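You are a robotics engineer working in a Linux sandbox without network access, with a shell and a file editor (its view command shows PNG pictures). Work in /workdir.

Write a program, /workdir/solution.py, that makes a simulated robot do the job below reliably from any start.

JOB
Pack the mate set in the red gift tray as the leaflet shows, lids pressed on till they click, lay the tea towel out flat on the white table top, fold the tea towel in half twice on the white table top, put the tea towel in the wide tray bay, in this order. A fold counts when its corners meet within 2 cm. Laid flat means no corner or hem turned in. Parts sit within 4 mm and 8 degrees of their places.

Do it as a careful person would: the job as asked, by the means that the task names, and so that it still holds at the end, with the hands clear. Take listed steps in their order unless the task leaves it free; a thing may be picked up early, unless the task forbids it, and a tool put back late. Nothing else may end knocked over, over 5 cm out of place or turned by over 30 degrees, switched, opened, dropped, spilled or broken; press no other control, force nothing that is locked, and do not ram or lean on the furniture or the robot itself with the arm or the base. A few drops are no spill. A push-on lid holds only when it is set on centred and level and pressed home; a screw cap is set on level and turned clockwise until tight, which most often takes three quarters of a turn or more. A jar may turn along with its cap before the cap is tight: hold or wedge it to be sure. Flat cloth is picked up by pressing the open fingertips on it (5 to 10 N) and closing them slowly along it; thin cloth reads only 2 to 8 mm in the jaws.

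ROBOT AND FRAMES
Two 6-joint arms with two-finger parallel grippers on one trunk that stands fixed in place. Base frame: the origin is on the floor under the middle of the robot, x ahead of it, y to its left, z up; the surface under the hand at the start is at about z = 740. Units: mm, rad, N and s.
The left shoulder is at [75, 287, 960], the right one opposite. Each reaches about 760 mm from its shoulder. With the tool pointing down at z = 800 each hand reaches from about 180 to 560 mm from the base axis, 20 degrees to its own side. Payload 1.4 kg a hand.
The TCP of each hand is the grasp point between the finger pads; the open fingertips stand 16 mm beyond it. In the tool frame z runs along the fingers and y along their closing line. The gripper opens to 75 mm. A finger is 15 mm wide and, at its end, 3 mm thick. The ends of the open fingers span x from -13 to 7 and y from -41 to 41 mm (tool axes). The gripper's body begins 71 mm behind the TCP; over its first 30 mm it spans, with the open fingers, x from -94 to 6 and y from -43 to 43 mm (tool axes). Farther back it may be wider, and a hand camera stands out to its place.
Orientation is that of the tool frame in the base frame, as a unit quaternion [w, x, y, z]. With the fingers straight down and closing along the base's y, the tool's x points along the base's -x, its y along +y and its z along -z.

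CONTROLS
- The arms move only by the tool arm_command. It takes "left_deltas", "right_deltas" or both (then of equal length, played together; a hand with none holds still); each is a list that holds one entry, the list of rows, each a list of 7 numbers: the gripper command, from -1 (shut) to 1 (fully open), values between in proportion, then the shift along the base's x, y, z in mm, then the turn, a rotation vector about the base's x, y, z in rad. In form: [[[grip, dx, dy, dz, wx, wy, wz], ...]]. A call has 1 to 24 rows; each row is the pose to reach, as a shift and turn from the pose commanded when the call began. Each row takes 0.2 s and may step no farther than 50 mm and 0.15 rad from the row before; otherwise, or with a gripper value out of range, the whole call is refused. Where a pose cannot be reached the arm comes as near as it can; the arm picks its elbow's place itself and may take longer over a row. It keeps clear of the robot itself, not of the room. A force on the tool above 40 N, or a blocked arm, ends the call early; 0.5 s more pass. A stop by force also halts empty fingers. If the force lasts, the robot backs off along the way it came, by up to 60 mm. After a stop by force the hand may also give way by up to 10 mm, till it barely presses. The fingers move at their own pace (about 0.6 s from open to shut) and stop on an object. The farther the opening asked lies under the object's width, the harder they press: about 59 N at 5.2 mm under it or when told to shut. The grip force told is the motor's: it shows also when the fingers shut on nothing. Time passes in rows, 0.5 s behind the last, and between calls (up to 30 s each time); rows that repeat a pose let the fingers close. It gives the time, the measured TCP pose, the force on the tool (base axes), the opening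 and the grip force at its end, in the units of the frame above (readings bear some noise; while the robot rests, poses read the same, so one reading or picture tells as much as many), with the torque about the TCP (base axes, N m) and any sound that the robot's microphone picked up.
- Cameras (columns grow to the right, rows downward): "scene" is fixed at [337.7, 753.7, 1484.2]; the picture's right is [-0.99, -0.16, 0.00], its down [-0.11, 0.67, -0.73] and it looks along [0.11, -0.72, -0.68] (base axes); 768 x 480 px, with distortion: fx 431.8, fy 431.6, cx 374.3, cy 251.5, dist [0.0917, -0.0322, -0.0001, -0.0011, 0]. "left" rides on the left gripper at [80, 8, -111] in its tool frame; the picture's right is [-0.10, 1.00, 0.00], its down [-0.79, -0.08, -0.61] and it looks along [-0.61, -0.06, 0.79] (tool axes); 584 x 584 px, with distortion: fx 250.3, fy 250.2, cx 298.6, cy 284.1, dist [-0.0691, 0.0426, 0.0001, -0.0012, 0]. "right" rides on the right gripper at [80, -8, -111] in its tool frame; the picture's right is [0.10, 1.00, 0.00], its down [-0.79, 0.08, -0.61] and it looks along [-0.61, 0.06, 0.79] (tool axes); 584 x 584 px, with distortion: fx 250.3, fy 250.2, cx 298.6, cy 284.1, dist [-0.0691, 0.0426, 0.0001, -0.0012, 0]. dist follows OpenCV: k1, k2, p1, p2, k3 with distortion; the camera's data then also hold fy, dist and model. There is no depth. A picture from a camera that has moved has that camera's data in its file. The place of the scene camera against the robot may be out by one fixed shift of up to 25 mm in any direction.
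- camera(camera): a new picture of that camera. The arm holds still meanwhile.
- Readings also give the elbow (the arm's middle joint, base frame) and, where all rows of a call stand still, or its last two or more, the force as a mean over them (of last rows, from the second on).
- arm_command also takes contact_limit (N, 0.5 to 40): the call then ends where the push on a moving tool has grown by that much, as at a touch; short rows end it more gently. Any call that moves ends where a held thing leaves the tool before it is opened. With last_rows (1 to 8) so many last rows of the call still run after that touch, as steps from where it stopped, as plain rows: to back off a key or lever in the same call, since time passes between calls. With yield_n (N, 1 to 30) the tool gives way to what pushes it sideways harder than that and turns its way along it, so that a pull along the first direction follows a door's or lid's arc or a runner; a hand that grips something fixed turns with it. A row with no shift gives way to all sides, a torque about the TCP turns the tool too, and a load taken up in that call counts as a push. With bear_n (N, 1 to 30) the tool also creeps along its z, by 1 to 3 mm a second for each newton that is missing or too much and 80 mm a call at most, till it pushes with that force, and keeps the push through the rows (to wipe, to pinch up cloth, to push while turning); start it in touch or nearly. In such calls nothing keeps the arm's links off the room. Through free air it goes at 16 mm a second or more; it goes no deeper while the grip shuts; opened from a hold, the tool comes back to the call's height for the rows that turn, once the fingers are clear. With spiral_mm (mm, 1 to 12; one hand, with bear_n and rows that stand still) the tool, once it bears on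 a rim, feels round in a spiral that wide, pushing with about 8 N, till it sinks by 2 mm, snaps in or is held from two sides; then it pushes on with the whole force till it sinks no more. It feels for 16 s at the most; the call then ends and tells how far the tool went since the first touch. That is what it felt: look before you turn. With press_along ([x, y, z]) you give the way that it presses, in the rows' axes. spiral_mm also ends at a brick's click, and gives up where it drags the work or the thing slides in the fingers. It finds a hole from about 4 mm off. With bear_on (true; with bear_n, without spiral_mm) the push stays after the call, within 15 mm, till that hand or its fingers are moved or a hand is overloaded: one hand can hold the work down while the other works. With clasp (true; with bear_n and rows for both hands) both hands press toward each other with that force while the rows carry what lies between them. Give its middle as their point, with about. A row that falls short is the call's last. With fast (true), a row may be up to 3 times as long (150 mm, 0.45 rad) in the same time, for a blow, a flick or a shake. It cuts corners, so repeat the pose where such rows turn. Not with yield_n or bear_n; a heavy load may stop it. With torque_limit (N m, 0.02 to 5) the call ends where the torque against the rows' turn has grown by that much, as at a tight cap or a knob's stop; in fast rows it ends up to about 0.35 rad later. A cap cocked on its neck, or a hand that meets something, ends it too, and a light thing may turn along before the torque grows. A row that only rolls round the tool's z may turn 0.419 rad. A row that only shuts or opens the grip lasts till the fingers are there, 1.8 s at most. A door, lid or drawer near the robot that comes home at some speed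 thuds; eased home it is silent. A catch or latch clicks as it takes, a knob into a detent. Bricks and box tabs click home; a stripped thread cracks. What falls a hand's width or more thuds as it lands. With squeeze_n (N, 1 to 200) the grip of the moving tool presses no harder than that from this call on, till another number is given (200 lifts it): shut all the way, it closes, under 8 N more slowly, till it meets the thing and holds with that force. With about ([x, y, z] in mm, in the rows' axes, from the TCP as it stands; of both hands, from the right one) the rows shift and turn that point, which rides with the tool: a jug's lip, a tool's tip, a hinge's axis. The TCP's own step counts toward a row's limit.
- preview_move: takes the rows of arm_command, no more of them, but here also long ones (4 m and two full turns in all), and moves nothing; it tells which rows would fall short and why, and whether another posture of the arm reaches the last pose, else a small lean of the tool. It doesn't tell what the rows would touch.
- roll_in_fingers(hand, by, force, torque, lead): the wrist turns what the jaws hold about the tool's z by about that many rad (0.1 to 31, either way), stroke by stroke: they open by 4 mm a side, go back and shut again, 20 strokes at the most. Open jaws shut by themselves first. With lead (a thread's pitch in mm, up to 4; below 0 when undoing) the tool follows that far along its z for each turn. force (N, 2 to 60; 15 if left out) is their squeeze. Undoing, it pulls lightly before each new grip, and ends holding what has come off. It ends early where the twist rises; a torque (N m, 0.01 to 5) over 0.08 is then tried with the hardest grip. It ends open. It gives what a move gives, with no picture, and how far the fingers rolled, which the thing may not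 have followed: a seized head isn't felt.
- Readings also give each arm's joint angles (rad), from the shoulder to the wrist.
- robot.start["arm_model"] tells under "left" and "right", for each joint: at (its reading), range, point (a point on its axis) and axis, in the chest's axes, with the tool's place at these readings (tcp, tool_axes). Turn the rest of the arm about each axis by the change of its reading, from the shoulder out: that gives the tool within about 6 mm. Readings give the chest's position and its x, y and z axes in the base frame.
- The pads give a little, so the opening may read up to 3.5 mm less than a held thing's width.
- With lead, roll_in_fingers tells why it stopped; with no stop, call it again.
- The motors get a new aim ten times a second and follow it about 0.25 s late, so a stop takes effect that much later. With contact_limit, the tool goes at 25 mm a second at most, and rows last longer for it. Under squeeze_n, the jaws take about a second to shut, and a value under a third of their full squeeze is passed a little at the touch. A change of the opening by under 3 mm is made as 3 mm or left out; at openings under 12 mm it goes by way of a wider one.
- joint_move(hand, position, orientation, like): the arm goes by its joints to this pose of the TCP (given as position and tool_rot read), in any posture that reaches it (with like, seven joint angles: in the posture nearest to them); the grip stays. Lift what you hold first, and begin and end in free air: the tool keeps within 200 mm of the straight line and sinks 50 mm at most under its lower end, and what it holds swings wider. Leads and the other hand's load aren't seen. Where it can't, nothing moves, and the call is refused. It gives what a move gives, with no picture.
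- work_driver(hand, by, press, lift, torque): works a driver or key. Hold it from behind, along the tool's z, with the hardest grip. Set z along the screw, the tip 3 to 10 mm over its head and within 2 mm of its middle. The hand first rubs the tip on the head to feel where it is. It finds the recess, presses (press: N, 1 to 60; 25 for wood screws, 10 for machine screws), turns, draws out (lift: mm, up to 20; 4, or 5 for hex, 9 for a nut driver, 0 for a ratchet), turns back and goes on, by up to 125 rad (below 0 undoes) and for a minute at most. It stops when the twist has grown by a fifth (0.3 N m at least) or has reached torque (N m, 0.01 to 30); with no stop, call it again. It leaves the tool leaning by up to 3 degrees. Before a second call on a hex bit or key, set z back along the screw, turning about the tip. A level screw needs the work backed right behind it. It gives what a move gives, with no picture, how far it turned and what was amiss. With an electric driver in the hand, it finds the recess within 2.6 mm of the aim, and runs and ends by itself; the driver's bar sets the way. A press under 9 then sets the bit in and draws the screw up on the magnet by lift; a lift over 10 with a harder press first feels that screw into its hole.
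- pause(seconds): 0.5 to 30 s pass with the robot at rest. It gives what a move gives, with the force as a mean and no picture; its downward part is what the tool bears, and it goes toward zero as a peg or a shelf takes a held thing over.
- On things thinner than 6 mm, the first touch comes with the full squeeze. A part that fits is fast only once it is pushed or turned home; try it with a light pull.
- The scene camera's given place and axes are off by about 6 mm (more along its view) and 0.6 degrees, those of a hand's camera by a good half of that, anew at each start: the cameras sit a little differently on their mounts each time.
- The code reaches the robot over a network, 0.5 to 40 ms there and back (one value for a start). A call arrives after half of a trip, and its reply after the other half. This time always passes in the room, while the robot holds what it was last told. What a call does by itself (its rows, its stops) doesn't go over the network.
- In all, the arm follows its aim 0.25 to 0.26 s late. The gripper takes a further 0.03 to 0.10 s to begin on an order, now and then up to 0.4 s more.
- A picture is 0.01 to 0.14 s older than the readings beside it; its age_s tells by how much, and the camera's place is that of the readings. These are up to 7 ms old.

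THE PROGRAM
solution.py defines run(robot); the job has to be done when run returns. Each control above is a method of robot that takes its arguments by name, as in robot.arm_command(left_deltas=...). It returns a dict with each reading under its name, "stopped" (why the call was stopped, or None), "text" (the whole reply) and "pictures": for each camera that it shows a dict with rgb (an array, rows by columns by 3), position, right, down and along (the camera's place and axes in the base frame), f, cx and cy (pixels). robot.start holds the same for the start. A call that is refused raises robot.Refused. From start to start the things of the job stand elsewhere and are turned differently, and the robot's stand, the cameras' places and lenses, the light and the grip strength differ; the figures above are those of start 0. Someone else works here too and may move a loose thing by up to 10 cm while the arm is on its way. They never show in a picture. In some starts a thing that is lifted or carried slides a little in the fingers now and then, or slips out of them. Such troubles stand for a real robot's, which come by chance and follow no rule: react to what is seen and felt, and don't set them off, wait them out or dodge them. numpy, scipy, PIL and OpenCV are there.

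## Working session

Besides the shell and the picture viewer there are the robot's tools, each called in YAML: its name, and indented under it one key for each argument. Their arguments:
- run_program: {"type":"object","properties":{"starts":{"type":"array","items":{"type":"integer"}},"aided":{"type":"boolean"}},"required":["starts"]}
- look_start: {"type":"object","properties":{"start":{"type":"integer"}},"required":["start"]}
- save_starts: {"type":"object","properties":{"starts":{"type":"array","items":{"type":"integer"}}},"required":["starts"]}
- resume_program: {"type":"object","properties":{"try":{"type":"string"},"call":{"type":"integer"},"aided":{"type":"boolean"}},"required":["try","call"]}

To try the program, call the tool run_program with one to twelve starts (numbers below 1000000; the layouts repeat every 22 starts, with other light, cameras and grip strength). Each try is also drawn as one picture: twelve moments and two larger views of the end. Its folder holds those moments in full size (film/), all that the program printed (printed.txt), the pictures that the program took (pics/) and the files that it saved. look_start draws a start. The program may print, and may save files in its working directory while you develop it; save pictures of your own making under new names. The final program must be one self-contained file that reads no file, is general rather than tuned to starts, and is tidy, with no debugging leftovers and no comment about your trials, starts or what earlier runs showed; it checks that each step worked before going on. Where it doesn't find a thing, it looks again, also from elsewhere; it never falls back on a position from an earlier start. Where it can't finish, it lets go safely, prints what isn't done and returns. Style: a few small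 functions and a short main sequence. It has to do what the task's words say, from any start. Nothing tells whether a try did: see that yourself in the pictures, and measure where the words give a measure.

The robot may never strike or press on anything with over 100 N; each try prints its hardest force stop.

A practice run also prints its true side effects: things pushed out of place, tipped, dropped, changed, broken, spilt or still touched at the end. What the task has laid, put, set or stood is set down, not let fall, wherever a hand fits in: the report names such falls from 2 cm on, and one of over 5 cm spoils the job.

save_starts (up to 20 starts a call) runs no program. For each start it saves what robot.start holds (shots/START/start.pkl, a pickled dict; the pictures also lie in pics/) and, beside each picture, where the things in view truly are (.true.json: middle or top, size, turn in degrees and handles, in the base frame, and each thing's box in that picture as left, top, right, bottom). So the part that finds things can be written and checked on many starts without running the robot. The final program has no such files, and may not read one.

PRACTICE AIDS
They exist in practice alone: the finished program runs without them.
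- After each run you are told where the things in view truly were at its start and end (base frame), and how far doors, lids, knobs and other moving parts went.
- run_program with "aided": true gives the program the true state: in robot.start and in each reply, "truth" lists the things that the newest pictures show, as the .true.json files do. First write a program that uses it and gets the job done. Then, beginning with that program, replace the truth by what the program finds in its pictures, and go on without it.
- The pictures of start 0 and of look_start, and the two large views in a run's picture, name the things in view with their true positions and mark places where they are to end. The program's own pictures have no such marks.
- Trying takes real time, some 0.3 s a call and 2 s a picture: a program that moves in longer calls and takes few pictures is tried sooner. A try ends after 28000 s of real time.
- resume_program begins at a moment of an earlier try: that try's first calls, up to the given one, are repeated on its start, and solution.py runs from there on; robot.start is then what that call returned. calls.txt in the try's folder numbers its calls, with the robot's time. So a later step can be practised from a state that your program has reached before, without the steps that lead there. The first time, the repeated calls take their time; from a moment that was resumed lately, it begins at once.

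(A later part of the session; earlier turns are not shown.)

```bash
cd /workdir; cat src/hands.py
```

```text
# ---------------------------------------------------------------- handling cloth

def tip_at(point, frame):
    """The hand's pose with its fingertips at this point."""
    return point - frame @ [7 * np.clip(-12 * frame[2, 0], -1, 1), 0, 16], frame


def tips(arm):
    return 2 * arm.point - tip_at(arm.point, arm.frame)[0]


def yaw_of(frame):
    return wrap(heading(frame[:, 1]) - 90)


def pinch_pose(arm, point, yaw, leeway=10):
    """The point, or else the nearest that can be reached, with a steep frame near this yaw that has level fingertips."""
    best = np.clip((point[0] - 480) / 4, 0, 16) * np.cos(np.radians(yaw))
    options = sorted(product(range(-leeway, leeway + 1, 10), range(-36, 61, 4)), key=lambda pair: abs(pair[0]) + abs(pair[1] - best))
    for shift in range(0, 80, 8):
        spot = np.maximum(point + shift * unit(at([390, point[1]], point[2]) - point), [205, -1000, 0])
        for swing, tilt in options:
            poses = [tip_at(at(spot, TABLE + z), facing(yaw + swing, tilt)) for z in (0, 60)]
            if all(arm.reaches(*pose, 0.04) and off_base(pose) > 0 for pose in poses):
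                return spot, poses[0][1]
    raise Trouble(f"the {arm.name} hand cannot reach the towel")


def sweep(paths, frames, step=30.0, within=12.0):
    """Takes the fingertips along these points; the hands lean away from the given frames only as reach demands."""
    def pose(arm, point):
        return tip_at(point, arm.leaned(tip_at(point, frames[arm])[0], frames[arm]))

    return travel({arm: [pose(arm, np.maximum(point, [195, -1000, 0])) for point in points] for arm, points in paths.items()}, step, within)


def towel_view(bench, arm, pose):
    """A picture from this pose of the open hand, without the packed half of the tray."""
    arm.gap = 75
    move(arm, pose[0], arm.leaned(*pose), step=45, within=25)
    view = View(arm)
    view.hide(placed(bench.tray, [(x, y, z) for x in (-150, 150) for y in (-212, -40) for z in (0, 100)]))
    hide_board(view)  #D
    return view


def look_down(bench, arm, point, frame, height=165):
    """A close picture of a place on the table, from a hand that stands much as it will when it grips there."""
    return towel_view(bench, arm, (at(point, CLOTH) - frame @ [35, 0, height], frame))


def hover(spots, heights):
    return {arm: [tip_at(at(point, TABLE + z), frame) for z in heights] for arm, (point, frame) in spots.items()}


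def close_on(spots, push=7, inward=None):
    """Closes the fingertips along the cloth that they press on, and lifts a little. The inward finger, if told, stays."""
    def rows(way):
        return {arm: [tip_at(at(point + (inward[arm] * shut / 2 if inward else 0), floor[arm] + z), frame) for shut, z in way]
                for arm, (point, frame) in spots.items()}

    floor, start = {arm: tips(arm)[2] for arm in spots}, max(arm.gap for arm in spots)
    if V.get('film'): TAG[0], was = 'T pressed', TAG[0]; [View(arm) for arm in spots]; TAG[0] = was  #D
    say('floor', [round(float(z - TABLE), 1) for z in floor.values()])  #D
    for _ in range(8):
        gap = min(max(arm.opening for arm in spots) - 4, start)
        gaps = np.r_[np.linspace(gap, 0, 3 + int(gap / 5)), 0, 0, 0, 0]
        if not play(rows([(start - gap, 0) for gap in gaps]), {arm: np.where(gaps > 12, gaps, 0) for arm in spots}, push)["stopped"]:
            break
    play(rows([(start, z) for z in (0, 0, 6, 12, 12)]), pushes=[3, 0, 0, 0, 0])
    say('held', [(arm.opening, arm.grip) for arm in spots])  #D
    return has_cloth(*spots)


def pinch(spots, gap, push=7, above=80, inward=None):
    """Comes down on these spots, each a point and a frame, with the fingers this far open, and pinches the cloth."""
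    for arm in spots:
        arm.gap = gap
    travel(hover(spots, [above, 25]), 40, 4)
    play(hover(spots, [16, 8, 3, 2, 2, 2]), pushes=[0, 0, 0, 2, 4, 5])
    return close_on(spots, push, inward)


def pinch_corners(corners, gap=42):
    """Pinches corners. The fingers come from within and open there, so that they first lay over what stands up."""
    def rows(way):
        return {arm: [tip_at(at(point + corners[arm][1] @ [x, y, 0], TABLE + z), frame) for x, y, z in way]
                for arm, (point, frame) in spots.items()}

    spots = {arm: pinch_pose(arm, placed(pose, CORNER_GRIP), heading(-pose[1][:, 0] * arm.side) - 90, 90) for arm, pose in corners.items()}
    for arm in spots:
        arm.gap = 13
        say('take_end', arm.name, True, spots[arm][0], 0, round(yaw_of(spots[arm][1])), gap)  #D
    travel(rows([(22, 55, 75), (22, 52, 20)]), 40, 5)
    way = [(21, 38, 16), (20, 24, 14), (18, 10, 13), (16, 0, 12), (11, 0, 12), (5, 0, 12), *[(0, 0, z) for z in (12, 12, 7, 3, 2, 2, 2)]]
    gaps = [13] * 4 + [22, 32] + [gap] * 7
    play(rows(way), {arm: gaps for arm in spots}, [0] * 10 + [2, 4, 5])
    return close_on(spots)


def has_cloth(*arms):
    return all(arm.gap < 9 and 0.7 < arm.opening < 22 and arm.grip > 1.5 for arm in arms)


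def raise_hands(arms):
    """Draws the hands up from the table, round the robot's base plate."""
    sweep({arm: [np.maximum(tips(arm) + z * UP, [x, -1000, 0]) for x, z in ((215, 35), (262, 70), (280, 130))] for arm in arms},
          {arm: arm.frame for arm in arms}, 25, 40)


def release(arms, gap=50):
    """Opens the fingers just over the table and draws them up out of the cloth."""
    frames = {arm: facing(yaw_of(arm.frame)) for arm in arms}
    if any(tips(arm)[2] > TABLE + 45 for arm in arms):
        sweep({arm: [at(tips(arm), TABLE + 20)] for arm in arms}, frames)
    fingers({arm: max(gap, arm.gap) for arm in arms})
    raise_hands(arms)


def park(arm):
    move(arm, np.array([330, 500 * arm.side, 990.0]), facing(15 * arm.side, 5), step=45, within=50)


def overview(bench):
    """The open corners, those with a turned hem, and the green points of the towel, from four pictures of the left hand."""
    park(bench.right)
    seen, green = [], []
    for x, y in ((280, 400), (390, 400), (370, 110), (270, 90)):
        view = towel_view(bench, bench.left, (np.array([x, bench.right_edge + y, 1020]), facing(0, 6)))
        seen += [(length(pose[0] - view.eye[0]), pose, hem_shows(view, pose)) for pose in corners_in(view)]
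        green.append(green_points(view))
    corners, turned = [], []
    for _, pose, is_open in sorted(seen, key=lambda entry: entry[0]):
        if not corner_near(corners + turned, pose[0], 30):
            (corners if is_open else turned).append(pose)
    say('corners', [c[0][:2].round() for c in corners])  #D
    say('turned', [c[0][:2].round() for c in turned])  #D
    return corners, turned, np.vstack(green)


# ---------------------------------------------------------------- laying the towel out

CORNER_GRIP = np.array([29.0, 12.0, 0.0])
NEAR_EDGE = 208.0


def flat_corners(corners):
    """Near right, near left, far right and far left corner, if the towel lies flat in front of the robot; else None."""
    for first in corners:
        places = placed(first, [[0, 0, 0], [TOWEL[0], 0, 0], [0, TOWEL[1], 0], [*TOWEL, 0]])
        four = [corner_near(corners, place, 70) for place in places]
        if first[1][1, 0] > 0.95 and first[1][0, 1] > 0 and all(four):
            misses = pdist([pose[0][:2] for pose in four]) - pdist(places)
            say('flat misses', misses)  #D
            if np.abs(misses).max() < 20:
                return four
    return None


def extremes(points):
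    return points[list(np.unravel_index(cdist(points, points).argmax(), (len(points),) * 2))]


def take_corner(bench, arm, end, outward):
    """Pinches the corner, or else the end of the stripe, at one end of a long edge. Returns the yaw for holding it, or None."""
    for attempt in range(3):
        view = look_down(bench, arm, end - 25 * outward, pinch_pose(arm, end - 15 * outward, 0, 90)[1], 140)
        corner = corner_near(corners_in(view), end, 60)
        if not corner or corner[1][:, 0] @ outward > -0.2 or not hem_shows(view, corner):
            break
        if pinch_corners({arm: joined(corner, (np.array([2, 5, 0]) * attempt, np.eye(3)))}, 44 + 5 * attempt):
            return wrap(yaw_of(arm.frame) - heading(-corner[1][:, 0] * arm.side) + 90)
        release([arm])
    return take_stripe(bench, arm, end, unit(outward * [2.5, 1, 0]), 0, reach=90)


def find_stripe_end(bench, arm, near, outward, yaw, reach):
    """The end of a stripe, at its height as two pictures tell it, and the direction along it; or None."""
    rays, heights = [], CLOTH + np.arange(0, 50, 2.0)[:, None]
    for _ in range(4):
        view = look_down(bench, arm, near + 15 * outward + 60 * len(rays) * np.cross(outward, UP), facing(yaw), 140)
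        if not (found := stripe_end(view, near, outward, reach)):
            return None
        if length((found[0] - near)[:2]) < 40:
            rays.append(view.ground(view.project(found[0]), heights))
        near = found[0]
        if len(rays) == 2:
            near = rays[0][length(rays[0] - rays[1]).argmin()]
            break
    say('stripe_end', near, found[1], len(rays))  #D
    return near, found[1]


def take_stripe(bench, arm, near, outward, yaw, inset=13, gap=42, push=7, reach=200):
    """Pinches the hem at the end of a stripe. Returns the yaw for holding it, or None."""
    for attempt in range(4):
        if found := find_stripe_end(bench, arm, near, outward, yaw, reach):
            near, inward = found
            aligned = heading(inward * (-1 if outward[0] > 0.5 else 1))
            point = near + (inset + 6 * attempt - 0.3 * (near[2] - CLOTH)) * inward + 4 * (gap < 45) * toward(aligned - 90 * arm.side)
            spot = pinch_pose(arm, at(np.maximum(point, [0, bench.tray_edge + 40, 0]), CLOTH), aligned, 90)
            say('take_end', arm.name, False, spot[0], 0, round(yaw_of(spot[1])), gap)  #D
            if pinch({arm: spot}, gap, push, above=110):
                return float(np.clip(wrap(yaw_of(arm.frame) - aligned), -60, 60))
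            release([arm])
    return None


def trailing_end(bench, arm, point, outward):
    """The green point that lies farthest out in a direction, as seen from above a place; or None."""
    TAG[0] = 'T drag'  #D
    green = green_points(look_down(bench, arm, point, facing(0), 220))
    TAG[0] = 'T end'  #D
    green = green[green[:, 1] > bench.tray_edge + 10]
    return green[(green @ outward).argmax()] if len(green) else None


def take_heap(bench, green):
    """Draws a heap open by the end of its top stripe and takes the two corners that this lays bare. Returns the yaws for holding it."""
    left, right = bench.left, bench.right
    near, y = min(extremes(green), key=lambda end: end[0]), bench.right_edge + 45
    frames = {left: facing(0), right: facing(10, 10)}
    if take_stripe(bench, right, green.mean(0) + [20, -80, 0], toward(-80), 70, 30, 48, 10) is None:
        return {right: None}
    start = tips(right)
    sweep({right: [start + [0, -20, 25], at(start + [10, -70, 0], TABLE + 150), [380, near[1] - 190, TABLE + 230],
                   [390, near[1] - 270, TABLE + 150], [390, near[1] - 320, TABLE + 70]]}, frames)
    end = trailing_end(bench, left, near + [30, -60, 0], toward(135))
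    if end is None or end[1] < max(tips(right)[1] + 230, bench.tray_edge + 60):
        park(left)
        sweep({right: [at(tips(right), TABLE + 260), [340, y + 230, TABLE + 260], [320, y + 90, TABLE + 100], [300, y, TABLE + 20]]}, frames)
        release([right])
        park(right)
        end = trailing_end(bench, left, [290, y + 150, 0], toward(135))
    if end is None or take_stripe(bench, left, end, toward(190), 0) is None:
        return {right: None}
    raise_hands([left, right])
    if has_cloth(right):
        sweep({right: [[380, y, TABLE + 150], [355, y, TABLE + 60], [345, y, TABLE + 20]],
               left: [[370, y + 330, TABLE + 170], *[[345, y + 350, TABLE + 170]] * 2]}, frames)
        release([right])
    sweep({left: [[335, y + 440, TABLE + 120]]}, frames)
    end = trailing_end(bench, right, [330, y + 50, 0], toward(205))
    return {left: 0, right: None if end is None else take_stripe(bench, right, end, toward(185), 0)}


def edge_ends(green, corners, how):
    """The right and the left end of the near or the far edge, each with its outward direction."""
    outwards = [toward(side * (45 if how == "far" else 135)) for side in (-1, 1)]
    points = np.vstack([green, *(corner[0] for corner in corners)])
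    return [(points[(points @ outward).argmax()], outward) for outward in outwards]


def take_edge(bench, ends):
    """Takes the towel by the two ends of an edge. Returns the yaws for holding it."""
    left, right = bench.left, bench.right
    if (yaw := take_corner(bench, right, *ends[0])) is None:
        return {right: None}
    make_room(right, ends[1][0])
    return {right: yaw, left: take_corner(bench, left, *ends[1])}


def make_room(right, target):
    """Swings the right hand, with its corner, round the place that the left hand is going to."""
    offset = at(tips(right) - target, 0)
    if offset[1] > -250:
        side = np.sign(offset[0])
        goal = target + [side * min(abs(offset[0]), np.sqrt(max(length(offset) ** 2 - 290 ** 2, 0))), -290, 0]
        raise_hands([right])
        sweep({right: [at([np.clip(goal[0], 290, 480), goal[1]], TABLE + 90)]}, {right: right.frame})


def stretch(bench, frames, start):
    """Lifts the towel and draws the hands apart until it is taut. Returns the y of each hand, or None after a slip."""
    left, right = bench.left, bench.right
    span = length(tips(left) - tips(right))
    raise_hands(frames)
    for wanted in np.arange(max(span - 25, 270), 580, 20):
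        sweep({right: [[400, start, 960]], left: [[400, start + wanted, 960]]}, frames, within=40)
        span = tips(left)[1] - tips(right)[1]
        say('stretch', round(wanted), round(span))  #D
        if not has_cloth(left, right):
            return None
        if 9 < wanted - span < 40:
            break
    return {right: start, left: start + span - 6}


def draw(sides, frames, way, step=25):
    """Takes both hands side by side along a way of (x, height over the table)."""
    sweep({arm: [[x, y, TABLE + z] for x, z in way] for arm, y in sides.items()}, frames, step)


def smooth_out(outward, start=12, end=56):
    """Opens the fingers along the cloth, each hand in its direction: the inner finger stays and the outer one draws the cloth flat."""
    spots = {arm: (tips(arm) - arm.gap / 2 * outward[arm] * (arm.gap > 9), arm.frame) for arm in outward}
    play(hover({arm: (tips(arm), arm.frame) for arm in outward}, (5, 2, 2, 2)), pushes=[0, 1, 2, 2])
    gaps = np.linspace(start, end, 6)
    play({arm: [tip_at(at(point + outward[arm] * gap / 2, tips(arm)[2]), frame) for gap in gaps] for arm, (point, frame) in spots.items()},
         {arm: gaps for arm in outward}, 2)
    ease(*outward)
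    return spots


def stroke(spots, outward, start):
    """Comes down with the inner finger on a spot and the fingers this far open, and smooths the cloth outward from there."""
    for arm in spots:
        arm.gap = max(arm.gap, 13)
    travel({arm: [tip_at(at(tips(arm), max(tips(arm)[2], TABLE + 38)), arm.frame)] for arm in spots}, 20, 20)
    for arm in spots:
        arm.gap = start
    travel(hover({arm: (point + outward[arm] * start / 2, frame) for arm, (point, frame) in spots.items()}, (38, 38, 30)), 25, 3)
    smooth_out(outward, start, 66)


def sideways(arms):
    return {arm: unit(at(arm.frame[:, 1], 0)) * arm.side for arm in arms}

def taut_way(size, drag):
    """The way that lays a hanging cloth down taut: distances still to go, and heights. Its free edge slides by `drag`."""
    return [(size * left + drag * share, max(size * height, 10)) for left, share, height in (
        (1, 1, 1.06), (0.9, 1, 0.99), (0.73, 0.8, 0.9), (0.37, 0.5, 0.6), (0.135, 0.25, 0.3), (0.04, 0.1, 0.13), (0, 0, 0))]


def swing_down(sides, frames, way):
    """Lets the towel hang over the first point of a way and takes it down the rest so quickly that its hem trails as it lands."""
    draw(sides, frames, [(380, 375), (way[0][0], 375), *[way[0]] * 4], 20)
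    scene('hang')  #D
    poses = {arm: [tip_at(np.array([x, y, TABLE + z]), frames[arm]) for x, z in way[1:]] for arm, y in sides.items()}
    play({arm: [tip_at(np.array([x, sides[arm], TABLE + z]), arm.leaned(*pose)) for (x, z), pose in zip(way[1:], poses[arm])]
          for arm in sides}, fast=True)


LANDING = (326, 350), (232, 318), (218, 215), (180, 170), (128, 143), (86, 105), (55, 85), (35, 58), (20, 40), (5, 21), (0, 10)


def lay_out(bench, yaws, how):
    """Lets the towel hang from both hands and lays it down, drawing its near edge near or its far edge far."""
    frames = {arm: facing(yaw, 16 * (how == "far") * np.cos(np.radians(yaw))) for arm, yaw in yaws.items()}
    if sides := stretch(bench, frames, bench.right_edge + 45):
        way = [(545 - distance if how == "far" else 218 + distance, height) for distance, height in LANDING]
        swing_down(sides, frames, way[:-2])
        draw(sides, {arm: pinch_pose(arm, at([way[-1][0], sides[arm]], CLOTH), yaw)[1] for arm, yaw in yaws.items()}, way[-2:])
        scene('lay ' + how)  #D
        if sides[bench.left] - sides[bench.right] < TOWEL[0] and all(abs(yaw) < 35 for yaw in yaws.values()):
            smooth_out(sideways(frames))
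    release(list(frames))


def close_look(bench, arm, corner):
    """A corner's pose as the hand sees it from close by, or None."""
    yaw = heading(-corner[1][:, 0] * arm.side) - 90
    view = look_down(bench, arm, placed(corner, [25, 20, 0]), pinch_pose(arm, placed(corner, CORNER_GRIP), yaw, 90)[1], 130)
    return corner_near(corners_in(view), corner[0], 40)


def spread(bench):
    """Lifts and lays the towel until it lies flat. Returns its corners."""
    done = []
    for attempt in range(V['lays'] + 1):
        TAG[0] = 'T overview'  #D
        corners, turned, green = overview(bench)
        if len(green) < 30:
            raise Trouble("the towel is not to be seen")
        say('STATE', attempt, corners_truth(), done)  #D
        if four := flat_corners(corners) or V.get('cheat') and true_four(bench, attempt):
            say('FLAT', attempt, bool(flat_corners(corners)))  #D
            return four
        if attempt == V['lays']: break  #D
        park(bench.left)
        TAG[0] = 'T end'  #D

        def promise(how):
            marks = [2 if corner_near(corners, end, 45) else 0 if corner_near(turned, end, 60) else 1 for end, _ in edge_ends(green, corners, how)]
            return min(marks) - 1.2 * (done[-1:] == [how]) - done[-2:].count(how) / 2

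        heap = length(np.subtract(*extremes(green))) < 340
        done.append("near" if heap else max(("far", "near"), key=promise))
        yaws = take_heap(bench, green) if heap else take_edge(bench, edge_ends(green, corners, done[-1]))
        if None in yaws.values():
            release([bench.right, bench.left])
        else:
            lay_out(bench, yaws, done[-1])
    raise Trouble("the towel does not lie flat")
```

```bash
cd /workdir; cat src/towel.py; cat src/fold.py
```

```text
# ---------------------------------------------------------------- seeing the towel

TOWEL = np.array([460.0, 345.0])
CLOTH = TABLE + 2
GREEN = (-1, 2, -1)
STRIPES = (18.6, 34.6), (46.0, 53.0)
DOTS = np.array([(x, y, 0) for x in np.linspace(101.5, 358.5, 5) for y in np.linspace(48, 297, 4)])
DOT_RADII = np.array([8.2, 15.8, 0])


def greens(view):
    mask = (view.tint(GREEN) > 0.42) & (view.g - view.r > -0.03) & (view.g - view.b > 0.12) & (view.g > -1.9)
    return cv2.medianBlur(np.uint8(mask), 3) & view.free


def green_points(view):
    """Points of the towel's stripes and dots, as they lie on the table."""
    pixels = pixels_of(greens(view))
    points = view.ground(pixels, CLOTH) if len(pixels) else np.zeros((0, 3))
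    points = points[(np.abs(points[:, :2] - [390, 100]) < [270, 560]).all(1)]
    if len(points) < 30:
        return points[:0]
    points = points[::1 + len(points) // 1000]
    groups = fclusterdata(points, 85, "distance")
    return points[groups == np.bincount(groups).argmax()]


def stripe_end(view, near, outward, reach):
    """The outer end of the largest piece of stripe near a point, and the direction along it from there; or None."""
    mask = greens(view)
    pixels = pixels_of(mask)
    if len(pixels):
        mask[tuple(pixels[length(view.ground(pixels, CLOTH) - near) > reach].T[::-1])] = 0
    pixels = pixels_of(largest_patch(mask))
    if len(pixels) < 200:
        return None
    points = view.ground(pixels, CLOTH + 8)
    apart = length(points - points[(points @ outward).argmax()])
    last, piece = points[apart < 24], points[apart < 60]
    inward = np.linalg.eigh(np.cov(piece.T))[1][:, 2]
    inward *= np.sign(inward @ (piece.mean(0) - last.mean(0)) + 1e-9)
    return last.mean(0) + inward * np.percentile((last - last.mean(0)) @ inward, 3), inward


def corner_outline(view, eye):
    """A corner's own x runs along the long edge and its y along the short one."""
    curves = [DOTS[0] + circle(0, 1, 0, 340, 16) * DOT_RADII]
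    for low, high in STRIPES:
        curves += [line([low, 95, 0], [low, 32, 0], 9), line([high, 32, 0], [high, 95, 0], 9)]
    layer = view.tint(GREEN)
    return [(points if eye[2] > 0 else points[::-1], layer) for points in curves]


def dots_in(view, height=CLOTH):
    """The middle of each dot in the picture, with the heading of its short axis."""
    count, labels = cv2.connectedComponents(greens(view))
    for label in range(1, count):
        points = view.ground(pixels_of(labels == label), height)
        if len(points) > 15:
            sizes, axes = np.linalg.eigh(np.cov(points[:, :2].T))
            if np.all(np.abs(2 * np.sqrt(np.abs(sizes)) - DOT_RADII[:2]) < [4, 6]):
                yield points.mean(0), heading(axes[:, 0])


def by_dots(view, pose, spot, height=CLOTH):
    """A corner's pose, corrected so that the dots near this spot of the towel lie where they are seen; or None."""
    seen = np.array([middle for middle, _ in dots_in(view, height)]).reshape(-1, 3)
    seen = seen[(cdist(seen, placed(pose, DOTS)).min(1) < 28) & (length(seen - placed(pose, spot)) < 165)]
    if len(seen) < 2:
        return None
    expected = placed(pose, DOTS[cdist(seen, placed(pose, DOTS)).argmin(1)])
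    first, second = (points - points.mean(0) for points in (expected, seen))
    swing = about(2, np.arctan2(np.cross(first, second)[:, 2].sum(), (first * second).sum()))
    say('dots', len(seen), seen.mean(0) - expected.mean(0), length(first @ swing.T - second).max().round(1))  #D
    return seen.mean(0) + swing @ (pose[0] - expected.mean(0)), swing @ pose[1]


def corners_in(view, stacked=False):
    """The poses of the corners that lie open. In a stack, stripes of a lower layer may show beyond a corner."""
    green, found = greens(view), []
    stripe = line([26.6, 35, 0], [26.6, 90, 0], 8)
    beyond = np.array([[x, -y - 24 * stacked, 0] for x in range(6, 47, 5) for y in (8, 15)])

    def covered(pose, points, mask=green):
        return sample(mask, view.project(placed(pose, points)), 0).mean()

    for (middle, yaw), swing, flip in product(dots_in(view), (0, 180), (0, np.pi)):
        frame = about(2, np.radians(yaw + swing)) @ about(0, flip)
        guess = middle - frame @ DOTS[0], frame
        if covered(guess, stripe) > 0.3 and covered(guess, beyond) < 0.5:
            scale = 250 / length(guess[0] - view.eye[0])
            pose, share = fit([view], corner_outline, guess, [6, 6, 4, 3, 3, 5], (round(9 * scale), round(1 + 3 * scale), 2))
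            SCORE.append((pose[0], round(share, 2), covered(pose, stripe), round(covered(pose, beyond, view.free - green), 2)))  #D
            if share > 0.68 and covered(pose, stripe) > 0.7 and covered(pose, beyond, view.free - green) > 0.9:
                frame = about(2, np.radians(heading(pose[1][:, 0]))) @ about(0, np.pi * (pose[1][2, 2] < 0))
                found.append((view.ground(view.project(pose[0]), CLOTH + 3 * stacked)[0], frame))
    return found


def hem_shows(view, corner):
    """Tells whether the wide stripe runs right up to where this corner's hem should be."""
    x, y, _ = placed(undone(corner), view.ground(pixels_of(greens(view)), CLOTH)).T
    stripe = y[(np.abs(x - 27) < 14) & (np.abs(y - 20) < 45)]
    say('hem', corner[0][:2], len(stripe) and np.percentile(stripe, 3).round(1))  #D
    return len(stripe) > 20 and np.percentile(stripe, 3) < 15


def corner_near(corners, point, reach):
    """The corner nearest to a point, or None if there is none within reach."""
    apart = [length((pose[0] - point)[:2]) for pose in corners]
    return corners[np.argmin(apart)] if corners and min(apart) < reach else None


def table_edge(view, near, reach):
    """The y of the table's left edge abreast of a point, looked for within reach of it."""
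    steps, best = np.arange(-reach, reach + 1.0), []
    x, y = np.meshgrid(np.arange(-150, 151, 5.0), steps, indexing="ij")
    for slope in np.linspace(-0.04, 0.04, 9):
        pixels = view.project(at(near, TABLE) + np.dstack([x, y + slope * x, 0 * x]))
        light, free = sample(view.g + view.b, pixels), sample(view.free, pixels, 0)
        fall = (np.clip(light[:, :-6] - light[:, 6:], -0.3, 0.6) * free[:, :-6] * free[:, 6:]).sum(0)
        fall = np.convolve(fall, [1, 2, 3, 2, 1], "same")
        best.append((fall.max(), near[1] + steps[fall.argmax() + 3]))
    return max(best)[1]


# ---------------------------------------------------------------- folding the towel

OPEN_EDGE = 295.0
PINCHED = np.array([50.0, 12.0, 0.0])


def seen_corner(view, point, stacked=False):
    corner = corner_near(corners_in(view, stacked), point, 60)
    true = true_corner(point, stacked)  #D
    say('seen', corner and corner[0], corner and round(heading(corner[1][:, 0])), 'true', true[0])  #D
    return corner or true


def inspect(bench, arm, corner, tag):
    TAG[0] = 'T ' + tag
    view = look_down(bench, arm, placed(corner, [35, 40, 0]), facing(0), 150)
    say('RESULT', tag, pairs(), TRUTH['tea towel']['top_z'])  #D
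    return seen_corner(view, corner[0], True)


def first_fold(bench, four):
    """Lifts the near corners, lays the far half down on its face and draws the near half over it. Returns the lower corners."""
    arms = [bench.right, bench.left]
    TAG[0] = 'T near'  #D
    park(bench.left)
    yaws = take_edge(bench, [(corner[0], toward(angle)) for corner, angle in zip(four, (-135, 135))])
    frames = {arm: facing(0) for arm in arms}
    if None in yaws.values() or not (sides := stretch(bench, frames, bench.tray_edge + 150)):
        raise Trouble("the towel's corners could not be pinched")
    swing_down(sides, frames, [(222, 352), (307, 324), (330, 240), (392, 205), (425, 172), (445, 150)])
    scene('fold1 top')  #D
    draw(sides, {arm: facing(0, -6) for arm in arms}, [(410, 135), (380, 115)], 15)
    TAG[0] = 'T fold1 aim'  #D
    lower = [seen_corner(View(arm), at([OPEN_EDGE, sides[arm] + 50 * arm.side], CLOTH)) for arm in arms]
    goals = [placed(corner, PINCHED) for corner in lower]
    along, span = unit(goals[1] - goals[0]), sides[arms[1]] - sides[arms[0]]
    back = np.cross(along, UP)
    sweep({arm: [at(sum(goals) / 2 + arm.side * span / 2 * along + x * back, TABLE + z) for x, z in ((35, 75), (8, 35), (0, 12))] for arm in arms},
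          {arm: facing(heading(back)) for arm in arms}, 15, 4)
    TAG[0] = 'T fold1 laid'; View(arms[0]); View(arms[1]); say('RESULT laid', round(span), length(goals[1] - goals[0]).round(), pairs())  #D
    outward = sideways(arms)
    spots = smooth_out(outward)
    TAG[0] = 'T fold1 smooth'; View(arms[0]); View(arms[1]); say('RESULT smooth', pairs())  #D
    stroke(spots, outward, 24)
    release(arms)
    for arm, corner in zip(arms, lower):
        inspect(bench, arm, corner, 'fold1 done')
    return lower


def pinch_edge(arm, edge, inward, layers):
    """Pins the layers with one finger and pushes their edges up against it with the other."""
    yaw = wrap(heading(inward) - 90 - arm.bearing(edge), 180) + arm.bearing(edge)
    frame = turn(np.cross(inward, UP) * np.radians(1.5 * layers)) @ pinch_pose(arm, edge + 22 * inward, yaw, 0)[1]
    before = corners()  #D
    held = pinch({arm: (edge + 21 * inward, frame)}, 66, 10, inward={arm: inward})
    TAG[0] = 'T layers'; View(arm); say('LAYERS', arm.opening, arm.grip, (corners() - before).astype(int).tolist())  #D
    if not held:
        raise Trouble("the towel's end could not be gripped")


def second_fold(bench, lower):
    """Takes the left end of the strip and lays it on the right end. Returns the lower corner."""
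    arm, v, inset = bench.left, V['v2'], 54
    park(bench.right)
    target = inspect(bench, arm, lower[0], 'fold2 aim')
    move(arm, at(placed(lower[1], [20, v, 0]), TABLE + 130), facing(0), step=45, within=30)
    pinch_edge(arm, placed(lower[1], [0, v, 0]), lower[1][1][:, 0], 2)
    start, goal, outward = tips(arm), placed(target, [inset, v, 0]), -target[1][:, 0]

    def arc(angles):
        poses = []
        for angle in np.radians(angles):
            point = at(start + (goal - start) * (1 - np.cos(angle)) / 2, TABLE + 12 + 0.9 * (230 - inset) * np.sin(angle))
            frame = facing(heading(target[1][:, 1]))
            poses.append(tip_at(point, arm.leaned(tip_at(point, frame)[0], frame)))
        return {arm: poses}

    travel(arc((15, 30, 45, 60, 75, 90, 105, 120)), 15, 20)
    TAG[0] = 'T fold2 top'; View(arm); scene('fold2 top')  #D
    travel(arc((135, 150, 165, 180)), 15, 4)
    TAG[0] = 'T fold2 laid'; View(arm); say('RESULT laid', pairs())  #D
    frame = pinch_pose(arm, goal, heading(target[1][:, 1]), 0)[1]
    fingers({arm: 40})
    raise_hands([arm])
    inspect(bench, arm, target, 'fold2 open')
    stroke({arm: (placed(target, [70, 22, 0]), frame)}, {arm: outward}, 13)
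    raise_hands([arm])
    inspect(bench, arm, target, 'fold2 done')
    park(arm)
    return lower[0]


def knock_up(bench, corner, edge, inward):
    arm = bench.right
    pinch_edge(arm, placed(corner, edge), inward, 4)
    spots = smooth_out({arm: -inward})
    TAG[0] = 'T knock smooth'; View(arm); say('RESULT smooth', pairs())  #D
    stroke(spots, {arm: -inward}, 24)
    raise_hands([arm])
    inspect(bench, arm, corner, 'knocked')


def lay_in_bay(bench, corner):
    """Lifts the folded towel by its open end and draws it down into the bay."""
    arm, bay, v, inset = bench.right, placed(bench.tray, BAY), V['vt'], 54
    pinch_edge(arm, placed(corner, [0, v, 0]), corner[1][:, 0], 4)
    start, upright = tips(arm), {arm: facing(90)}
    sweep({arm: [start + [0, 15, 60]]}, {arm: arm.frame}, 20)
    TAG[0] = 'T lifted'; View(arm); say('RESULT lifted', pairs())  #D
    sweep({arm: [start + [20, 60, 160], start + [30, 60, 270]]}, {arm: facing(0)}, 20)
    way = [[bay[0] + 105 - inset - distance, bay[1] - 80 + v, TABLE + 10 + height] for distance, height in taut_way(220 - inset, 20)]
    sweep({arm: [[380, bay[1] + 60, 1020], at(way[0], 1020), way[0], way[0]]}, upright, 20)
    scene('bay hang'); say('RESULT bayhang', pairs())  #D
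    sweep({arm: way[1:]}, upright, 15, 5)
    TAG[0] = 'T bay laid'; View(arm); say('RESULT baylaid', pairs())  #D
    outward = sideways([arm])
    spots = smooth_out(outward)
    TAG[0] = 'T bay smooth'; View(arm); say('RESULT smooth', pairs())  #D
    stroke(spots, outward, 24)
    raise_hands([arm])
    TAG[0] = 'T bay done'; look_down(bench, arm, bay, facing(0), 230); say('RESULT bay', pairs(), TRUTH['tea towel']['top_z'], corners().mean(0) + bench.d - bay)  #D
```

```bash
cd /workdir; cat src/prim.py src/exp.py src/debug.py src/x26.py src/x21.py
```

```text
def slant(lean, tilt, yaw=0):
    """Fingers that close across the jaws' plane and lean to the robot's right by `lean` degrees."""
    return about(2, np.radians(yaw)) @ about(0, -np.radians(lean)) @ facing(0, tilt)


def press_on(arm, point, frame, push=3):
    arm.gap = 70
    spot = {arm: (point, frame)}
    travel(hover(spot, [70, 28]), 40, 8)
    play(hover(spot, [18, 10, 6, 6, 6]), pushes=[0, 0, 1, push, push])


def shove(arm, shift, swing=0, push=3):
    """Moves and turns the cloth that the open fingertips press on."""
    start, frame = tips(arm), arm.frame
    goal = start + shift, about(2, np.radians(swing)) @ frame
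    count = 2 + int(max(length(shift) / 18, abs(swing) / 6))
    poses = [between((start, frame), goal, share) for share in np.r_[np.linspace(0, 1, count)[1:], 1, 1]]
    play({arm: [tip_at(*pose) for pose in poses]}, pushes=push)
    say('shove', shift, swing, 'miss', tips(arm) - goal[0], round(yaw_of(arm.frame) - yaw_of(goal[1])))  #D


def grip_overhang(arm, hem, yaw, tilt, lean=40, depth=18):
    """Grips all layers of an edge that overhangs the table, one finger coming from below."""
    frame, outward = slant(lean, tilt, yaw), toward(yaw + 90)
    across = -frame[:, 1]

    def rows(way):
        return {arm: [tip_at(at(hem + out * outward, TABLE + z) + gap / 2 * across, frame) for out, z, gap in way]}

    arm.gap, low = 75, -depth / np.tan(np.radians(lean)) - 7
    travel(rows([(22, 70, 75), (22, low + 10, 75), (10, low, 75)]), 30, 6)
    travel(rows([(-depth, low, 75)]), 10, 3)
    TAG[0] = 'T under'; View(arm)  #D
    way = np.c_[-depth - np.array([0, 0, 0, 1, 3, 5, 6, 6, 6, 6]), np.r_[np.linspace(low + 8, 16, 6), 16, 16, 16, 16], [66, 56, 46, 36, 26, 14, 0, 0, 0, 0]]
    play(rows(way), {arm: way[:, 2]})
    say('held', arm.opening); TAG[0] = 'T held'; View(arm)  #D
    return has_cloth(arm)


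def strip_frame(b):
    c = corners() + b.d; u = unit(at(c[0] - c[1], 0)); v = np.cross(u, UP)
    return at(c[0], CLOTH), at(c[1], CLOTH), u, v
def see(b, arm, p, tag, h=230):
    TAG[0] = 'T ' + tag; look_down(b, arm, p, facing(0), h); say('RESULT', tag, pairs(), TRUTH['tea towel']['top_z'], corners()[1])

class Desk: pass
V = dict(lays=4)
def fresh(robot):
    L, R = Arm(robot, 'left'), Arm(robot, 'right')
    TAG[0] = 'cal'; say('start', start_no())
    b = Desk(); b.left, b.right = L, R
    b.tray = calibrate(R)
    move(R, [330, -580, 1000], facing(-30, 10))
    calibrate(L, b.tray)
    b.d = b.tray[0] - at(TRUTH['red gift tray']['centre'], TABLE)
    b.tray_edge = b.tray[0][1] + 212
    b.right_edge = max(b.tray[0][1] + 212 + 50, -70)
    return b
def rel(): c = corners(); return (c - c.mean(0)).round().astype(int).tolist()
def corners_truth():
    c = corners(); return (pdist(c[:, :2]) - pdist([[0, 0], [465, 0], [465, 349], [0, 349]])).round(), c[:, 2], TRUTH['tea towel']['lies_open'], TRUTH['tea towel']['top_z']
def pairs():
    c = corners(); return ' '.join(f"{i}{j}:{(c[i] - c[j]).astype(int).tolist()}" for i, j in ((0, 3), (1, 2), (3, 2))).replace(', ', ',') + f' max {pdist(c).max():.0f}'
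BENCH = []
def true_corner(point, stacked):
    c = corners() + BENCH[0].d; near = [p for p in c if length((p - point)[:2]) < 70] or [point]
    p = max(near, key=lambda p: p[2]) if stacked else min(near, key=lambda p: p[2]); right = p[1] < BENCH[0].tray_edge + 330
    return at(p, CLOTH), about(2, np.radians(90 if right else -90)) @ about(0, np.pi * right)
def true_four(b, attempt):
    miss, _, lies, _ = corners_truth()
    if lies < 0.93 or np.abs(miss).max() > (30 if attempt > 1 else 20): return None
    c = corners() + b.d; c = c[np.argsort(c[:, 0])]; c = [*sorted(c[:2], key=lambda p: p[1]), *sorted(c[2:], key=lambda p: p[1])]
    return [(at(p, CLOTH), about(2, np.radians(90 if k % 2 == 0 else -90)) @ about(0, np.pi * (k in (0, 3)))) for k, p in enumerate(c)]


import pickle, time, traceback
np.set_printoptions(precision=1, suppress=True, linewidth=200)
LOG = open("log.txt", "w")
PICS = []
FITS = []
SCORE = [0, 0]
TRUTH = {}
T0 = time.time()
def say(*a):
    print(*a, file=LOG, flush=True)
def note(reply, rows, first, options):
    for arm, poses in rows.items():
        p, R = poses[min(first + 23, len(poses) - 1)]
        say(f"  t{reply['time_s']:.1f} r{time.time()-T0:.0f} {arm.name[0]} n{len(poses)}", p, 'e', arm.point - p, np.degrees(turn_vector(arm.frame @ R.T)), 'F', arm.force, 'op', arm.opening, options or '', reply['stopped'] or '')
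    extra = [l for l in reply['text'].split('\n') if not l.startswith(('left_', 'right_', 'chest', 'time_s')) and 'joints allow' not in l]
    extra = [l[:110] for l in extra if 'stops so far' not in l]
    if extra: say('    >>', extra)
TAG = ['']
def keep(reply, name, arm=None, tag=''):
    tag = tag or TAG[0]; del FITS[:]
    p = reply['pictures'][name]
    for t in reply.get('truth') or []: TRUTH[t['name']] = t
    PICS.append(dict(cam=name, tag=tag, taken=reply.get('taken'), pic={k: (cv2.imencode('.png', np.array(p[k]))[1] if k == 'rgb' else p[k]) for k in p.keys()}, truth=reply.get('truth'),
        arm=arm and {k: v for k, v in arm.__dict__.items() if k != 'robot'}))
    t = TRUTH.get('tea towel')
    say('PIC', len(PICS) - 1, name, tag, *((np.array(t['own_corners']).astype(int).tolist(), t['lies_open'], t['top_z']) if t and (tag.startswith('T') or name == 'scene') else ()))
def shot(robot, name, arm=None, tag='T'):
    keep(robot.camera(camera=name), name, arm, tag)
def corners():
    return np.array(TRUTH['tea towel']['own_corners'])
def run(robot):
    ROBOT.append(robot)
    try:
        main(robot)
    except Exception:
        say(traceback.format_exc()); print(traceback.format_exc()[-150:])
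    pickle.dump(PICS, open('log.pkl', 'wb'))
NAMES = {("tin", "green"): "green yerba tin", ("tin", "pink"): "pink sugar tin", ("tin", "orange"): "orange coffee tin", ("cup", "cup"): "wooden mate cup",
         ("lid", "green"): "green tin lid", ("lid", "pink"): "pink tin lid", ("lid", "orange"): "orange tin lid", "straw": "steel drinking straw"}
def true_miss(key):
    if NAMES[key] not in TRUTH: return ''
    t, tr = TRUTH[NAMES[key]], TRUTH['red gift tray']
    P = at(tr['centre'], 740), about(2, np.radians(wrap(tr['yaw'], 90)))
    goal = STRAW_SEAT[0] if key == 'straw' else at(RINGS[key[1]], SEAT_HEIGHTS[key[0]] + HEIGHTS[key[0]] / 2)
    return f"TRUE {placed(P, goal) - t['centre']} tilt {t['tilt']} tray {tr['centre'][:2]} {tr['yaw']}"
SCENES = np.array([[338, 754, 1484], [236, 1400, 1979], [-519, 797, 2226], [156, -425, 1776], [208, -835, 1928], [-326, 812, 2268], [331, 1068, 1771], [42, -158, 2112], [104, 756, 1421], [116, 385, 1684], [344, 506, 1565], [246, 730, 1453], [-216, 669, 1892], [68, 250, 2211], [-287, 766, 2322], [-362, -1708, 2275], [163, 761, 1502], [169, -710, 1705], [14, 1080, 1592], [42, -868, 2013], [-100, -1410, 1892], [262, -1164, 1674], [230, 790, 1944], [-216, 1721, 2261], [68, 263, 1856], [169, -256, 1815], [301, -577, 1696], [211, -574, 1701], [310, 1028, 1818], [230, -591, 1612], [183, -901, 1413], [209, 607, 1507], [78, 858, 1632], [-60, 1000, 2182], [78, -877, 1955], [-503, 854, 2146], [-17, 392, 1730], [175, 710, 1536], [-796, -2533, 1814], [73, 913, 1107], [-88, -741, 2011], [-191, -1916, 2148], [206, 157, 1855], [47, -1097, 2282], [-57, -688, 2006], [210, 1340, 2052], [246, -659, 1699], [191, -666, 1669], [353, -789, 1476], [-367, 724, 2296], [272, 831, 1495], [-453, -2289, 2268], [206, 153, 1881], [137, -459, 1795], [84, 983, 2102], [209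, 525, 1655], [-234, 802, 2319], [-367, 854, 2232], [-368, 715, 2312], [57, 17, 1876], [10, 113, 1872], [201, 18, 1944], [58, -972, 1889], [110, -1232, 1633], [-57, -74, 2174], [-540, -2348, 2329], [331, 800, 1409], [212, 870, 1959], [181, -193, 1905], [202, -807, 1555], [218, -547, 1707], [-649, -985, 1921], [406, 788, 1561], [222, 624, 1503], [67, -1156, 1634], [295, 513, 1618], [383, 639, 1395], [201, -73, 1840], [209, 781, 1435], [124, 96, 1889]])
ROBOT = []
def start_no():
    return int(length(SCENES - ROBOT[0].start['pictures']['scene']['position']).argmin())
def scene(tag):
    shot(ROBOT[0], 'scene', None, tag)
def hide_board(view):
    for n in ('green tin lid', 'green yerba tin'):
        if n in TRUTH: view.hide(np.vstack([circle(TRUTH[n]['centre'] + np.array([0, 0, z]), 55) for z in ((-10, 15) if 'lid' in n else (-45, 45))]))
def film(b, tag):
    TAG[0] = 'T ' + tag; View(b.right)
def main(robot):
    b = restore(robot); BENCH.append(b); L, R = b.left, b.right
    TAG[0] = 'T'; view = View(L)
    move(R, [400, -110, 930], facing(88, 52), step=45, within=50)
    c0, c1, u, v = strip_frame(b)
    press_on(L, c0 - 95 * u + 95 * v, facing(0))
    for k in range(4):
        view = View(L); c0, c1, u, v = strip_frame(b)
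        edge = 579
        want = edge + 23 - (c0 + 40 * v)[1]
        say('edge', edge, want, pairs())
        if abs(want) < 3: break
        shove(L, np.array([0, want + 6 * np.sign(want), 0]))
    ease(L); raise_hands([L])
    see(b, L, c0, 'slid', 150)
    c0, c1, u, v = strip_frame(b)
    VG, tilt, yaw = 40, 30, heading(v)
    grip_overhang(L, c0 + VG * v, yaw, tilt, depth=16)
    say('RESULT held', pairs(), corners()[[0, 3]])
    start, goal = tips(L), c1 + VG * v + 24 * u
    def arc(angles):
        return {L: [tip_at(at(start + (goal - start) * (1 - np.cos(a)) / 2, TABLE + 22 + 150 * np.sin(a) ** 0.8), slant(40 - 80 * a / np.pi, tilt, yaw)) for a in np.radians(angles)]}
    for part in ((10, 25, 40), (55, 70, 85), (100, 115), (130, 145), (160, 170, 179.9)):
        travel(arc(part), 20, 20 if part[-1] < 170 else 4)
        film(b, f'arc {part[-1]}'); say('RESULT', part[-1], pairs())
        if part[-1] in (85, 145): scene('arc')
        if part[-1] == 40 and corners()[0][2] < 780: return
        if part[-1] == 115: move(R, [400, -200, 950], facing(88, 48), step=45, within=50)
    View(L)
    p, f = tips(L), L.frame
    gaps = [12, 24, 36, 46, 46, 46]
    play({L: [tip_at(p + g / 2 * f[:, 1] - o * u + z * UP, f) for g, o, z in zip(gaps, (2, 8, 16, 26, 36, 42), (0, 0, 0, 2, 10, 30))]}, {L: gaps})
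    film(b, 'open')
    raise_hands([L])
    see(b, L, c1 + 110 * u + 80 * v, 'done', 200)
def main(robot):
    b = fresh(robot); BENCH.append(b); N = start_no() // 22
    V.update(lays=2, cheat=True, v2=[25, 45, 80, 55][N], vt=[25, 45, 45, 25][N]); say('variant', V)
    c = second_fold(b, first_fold(b, spread(b)))
    inspect(b, b.right, c, 'right look')
    if N in (0, 3): knock_up(b, c, [30, 0, 0], c[1][:, 1])
    if N in (1,): knock_up(b, c, [0, 25, 0], c[1][:, 0])
    lay_in_bay(b, c)
```

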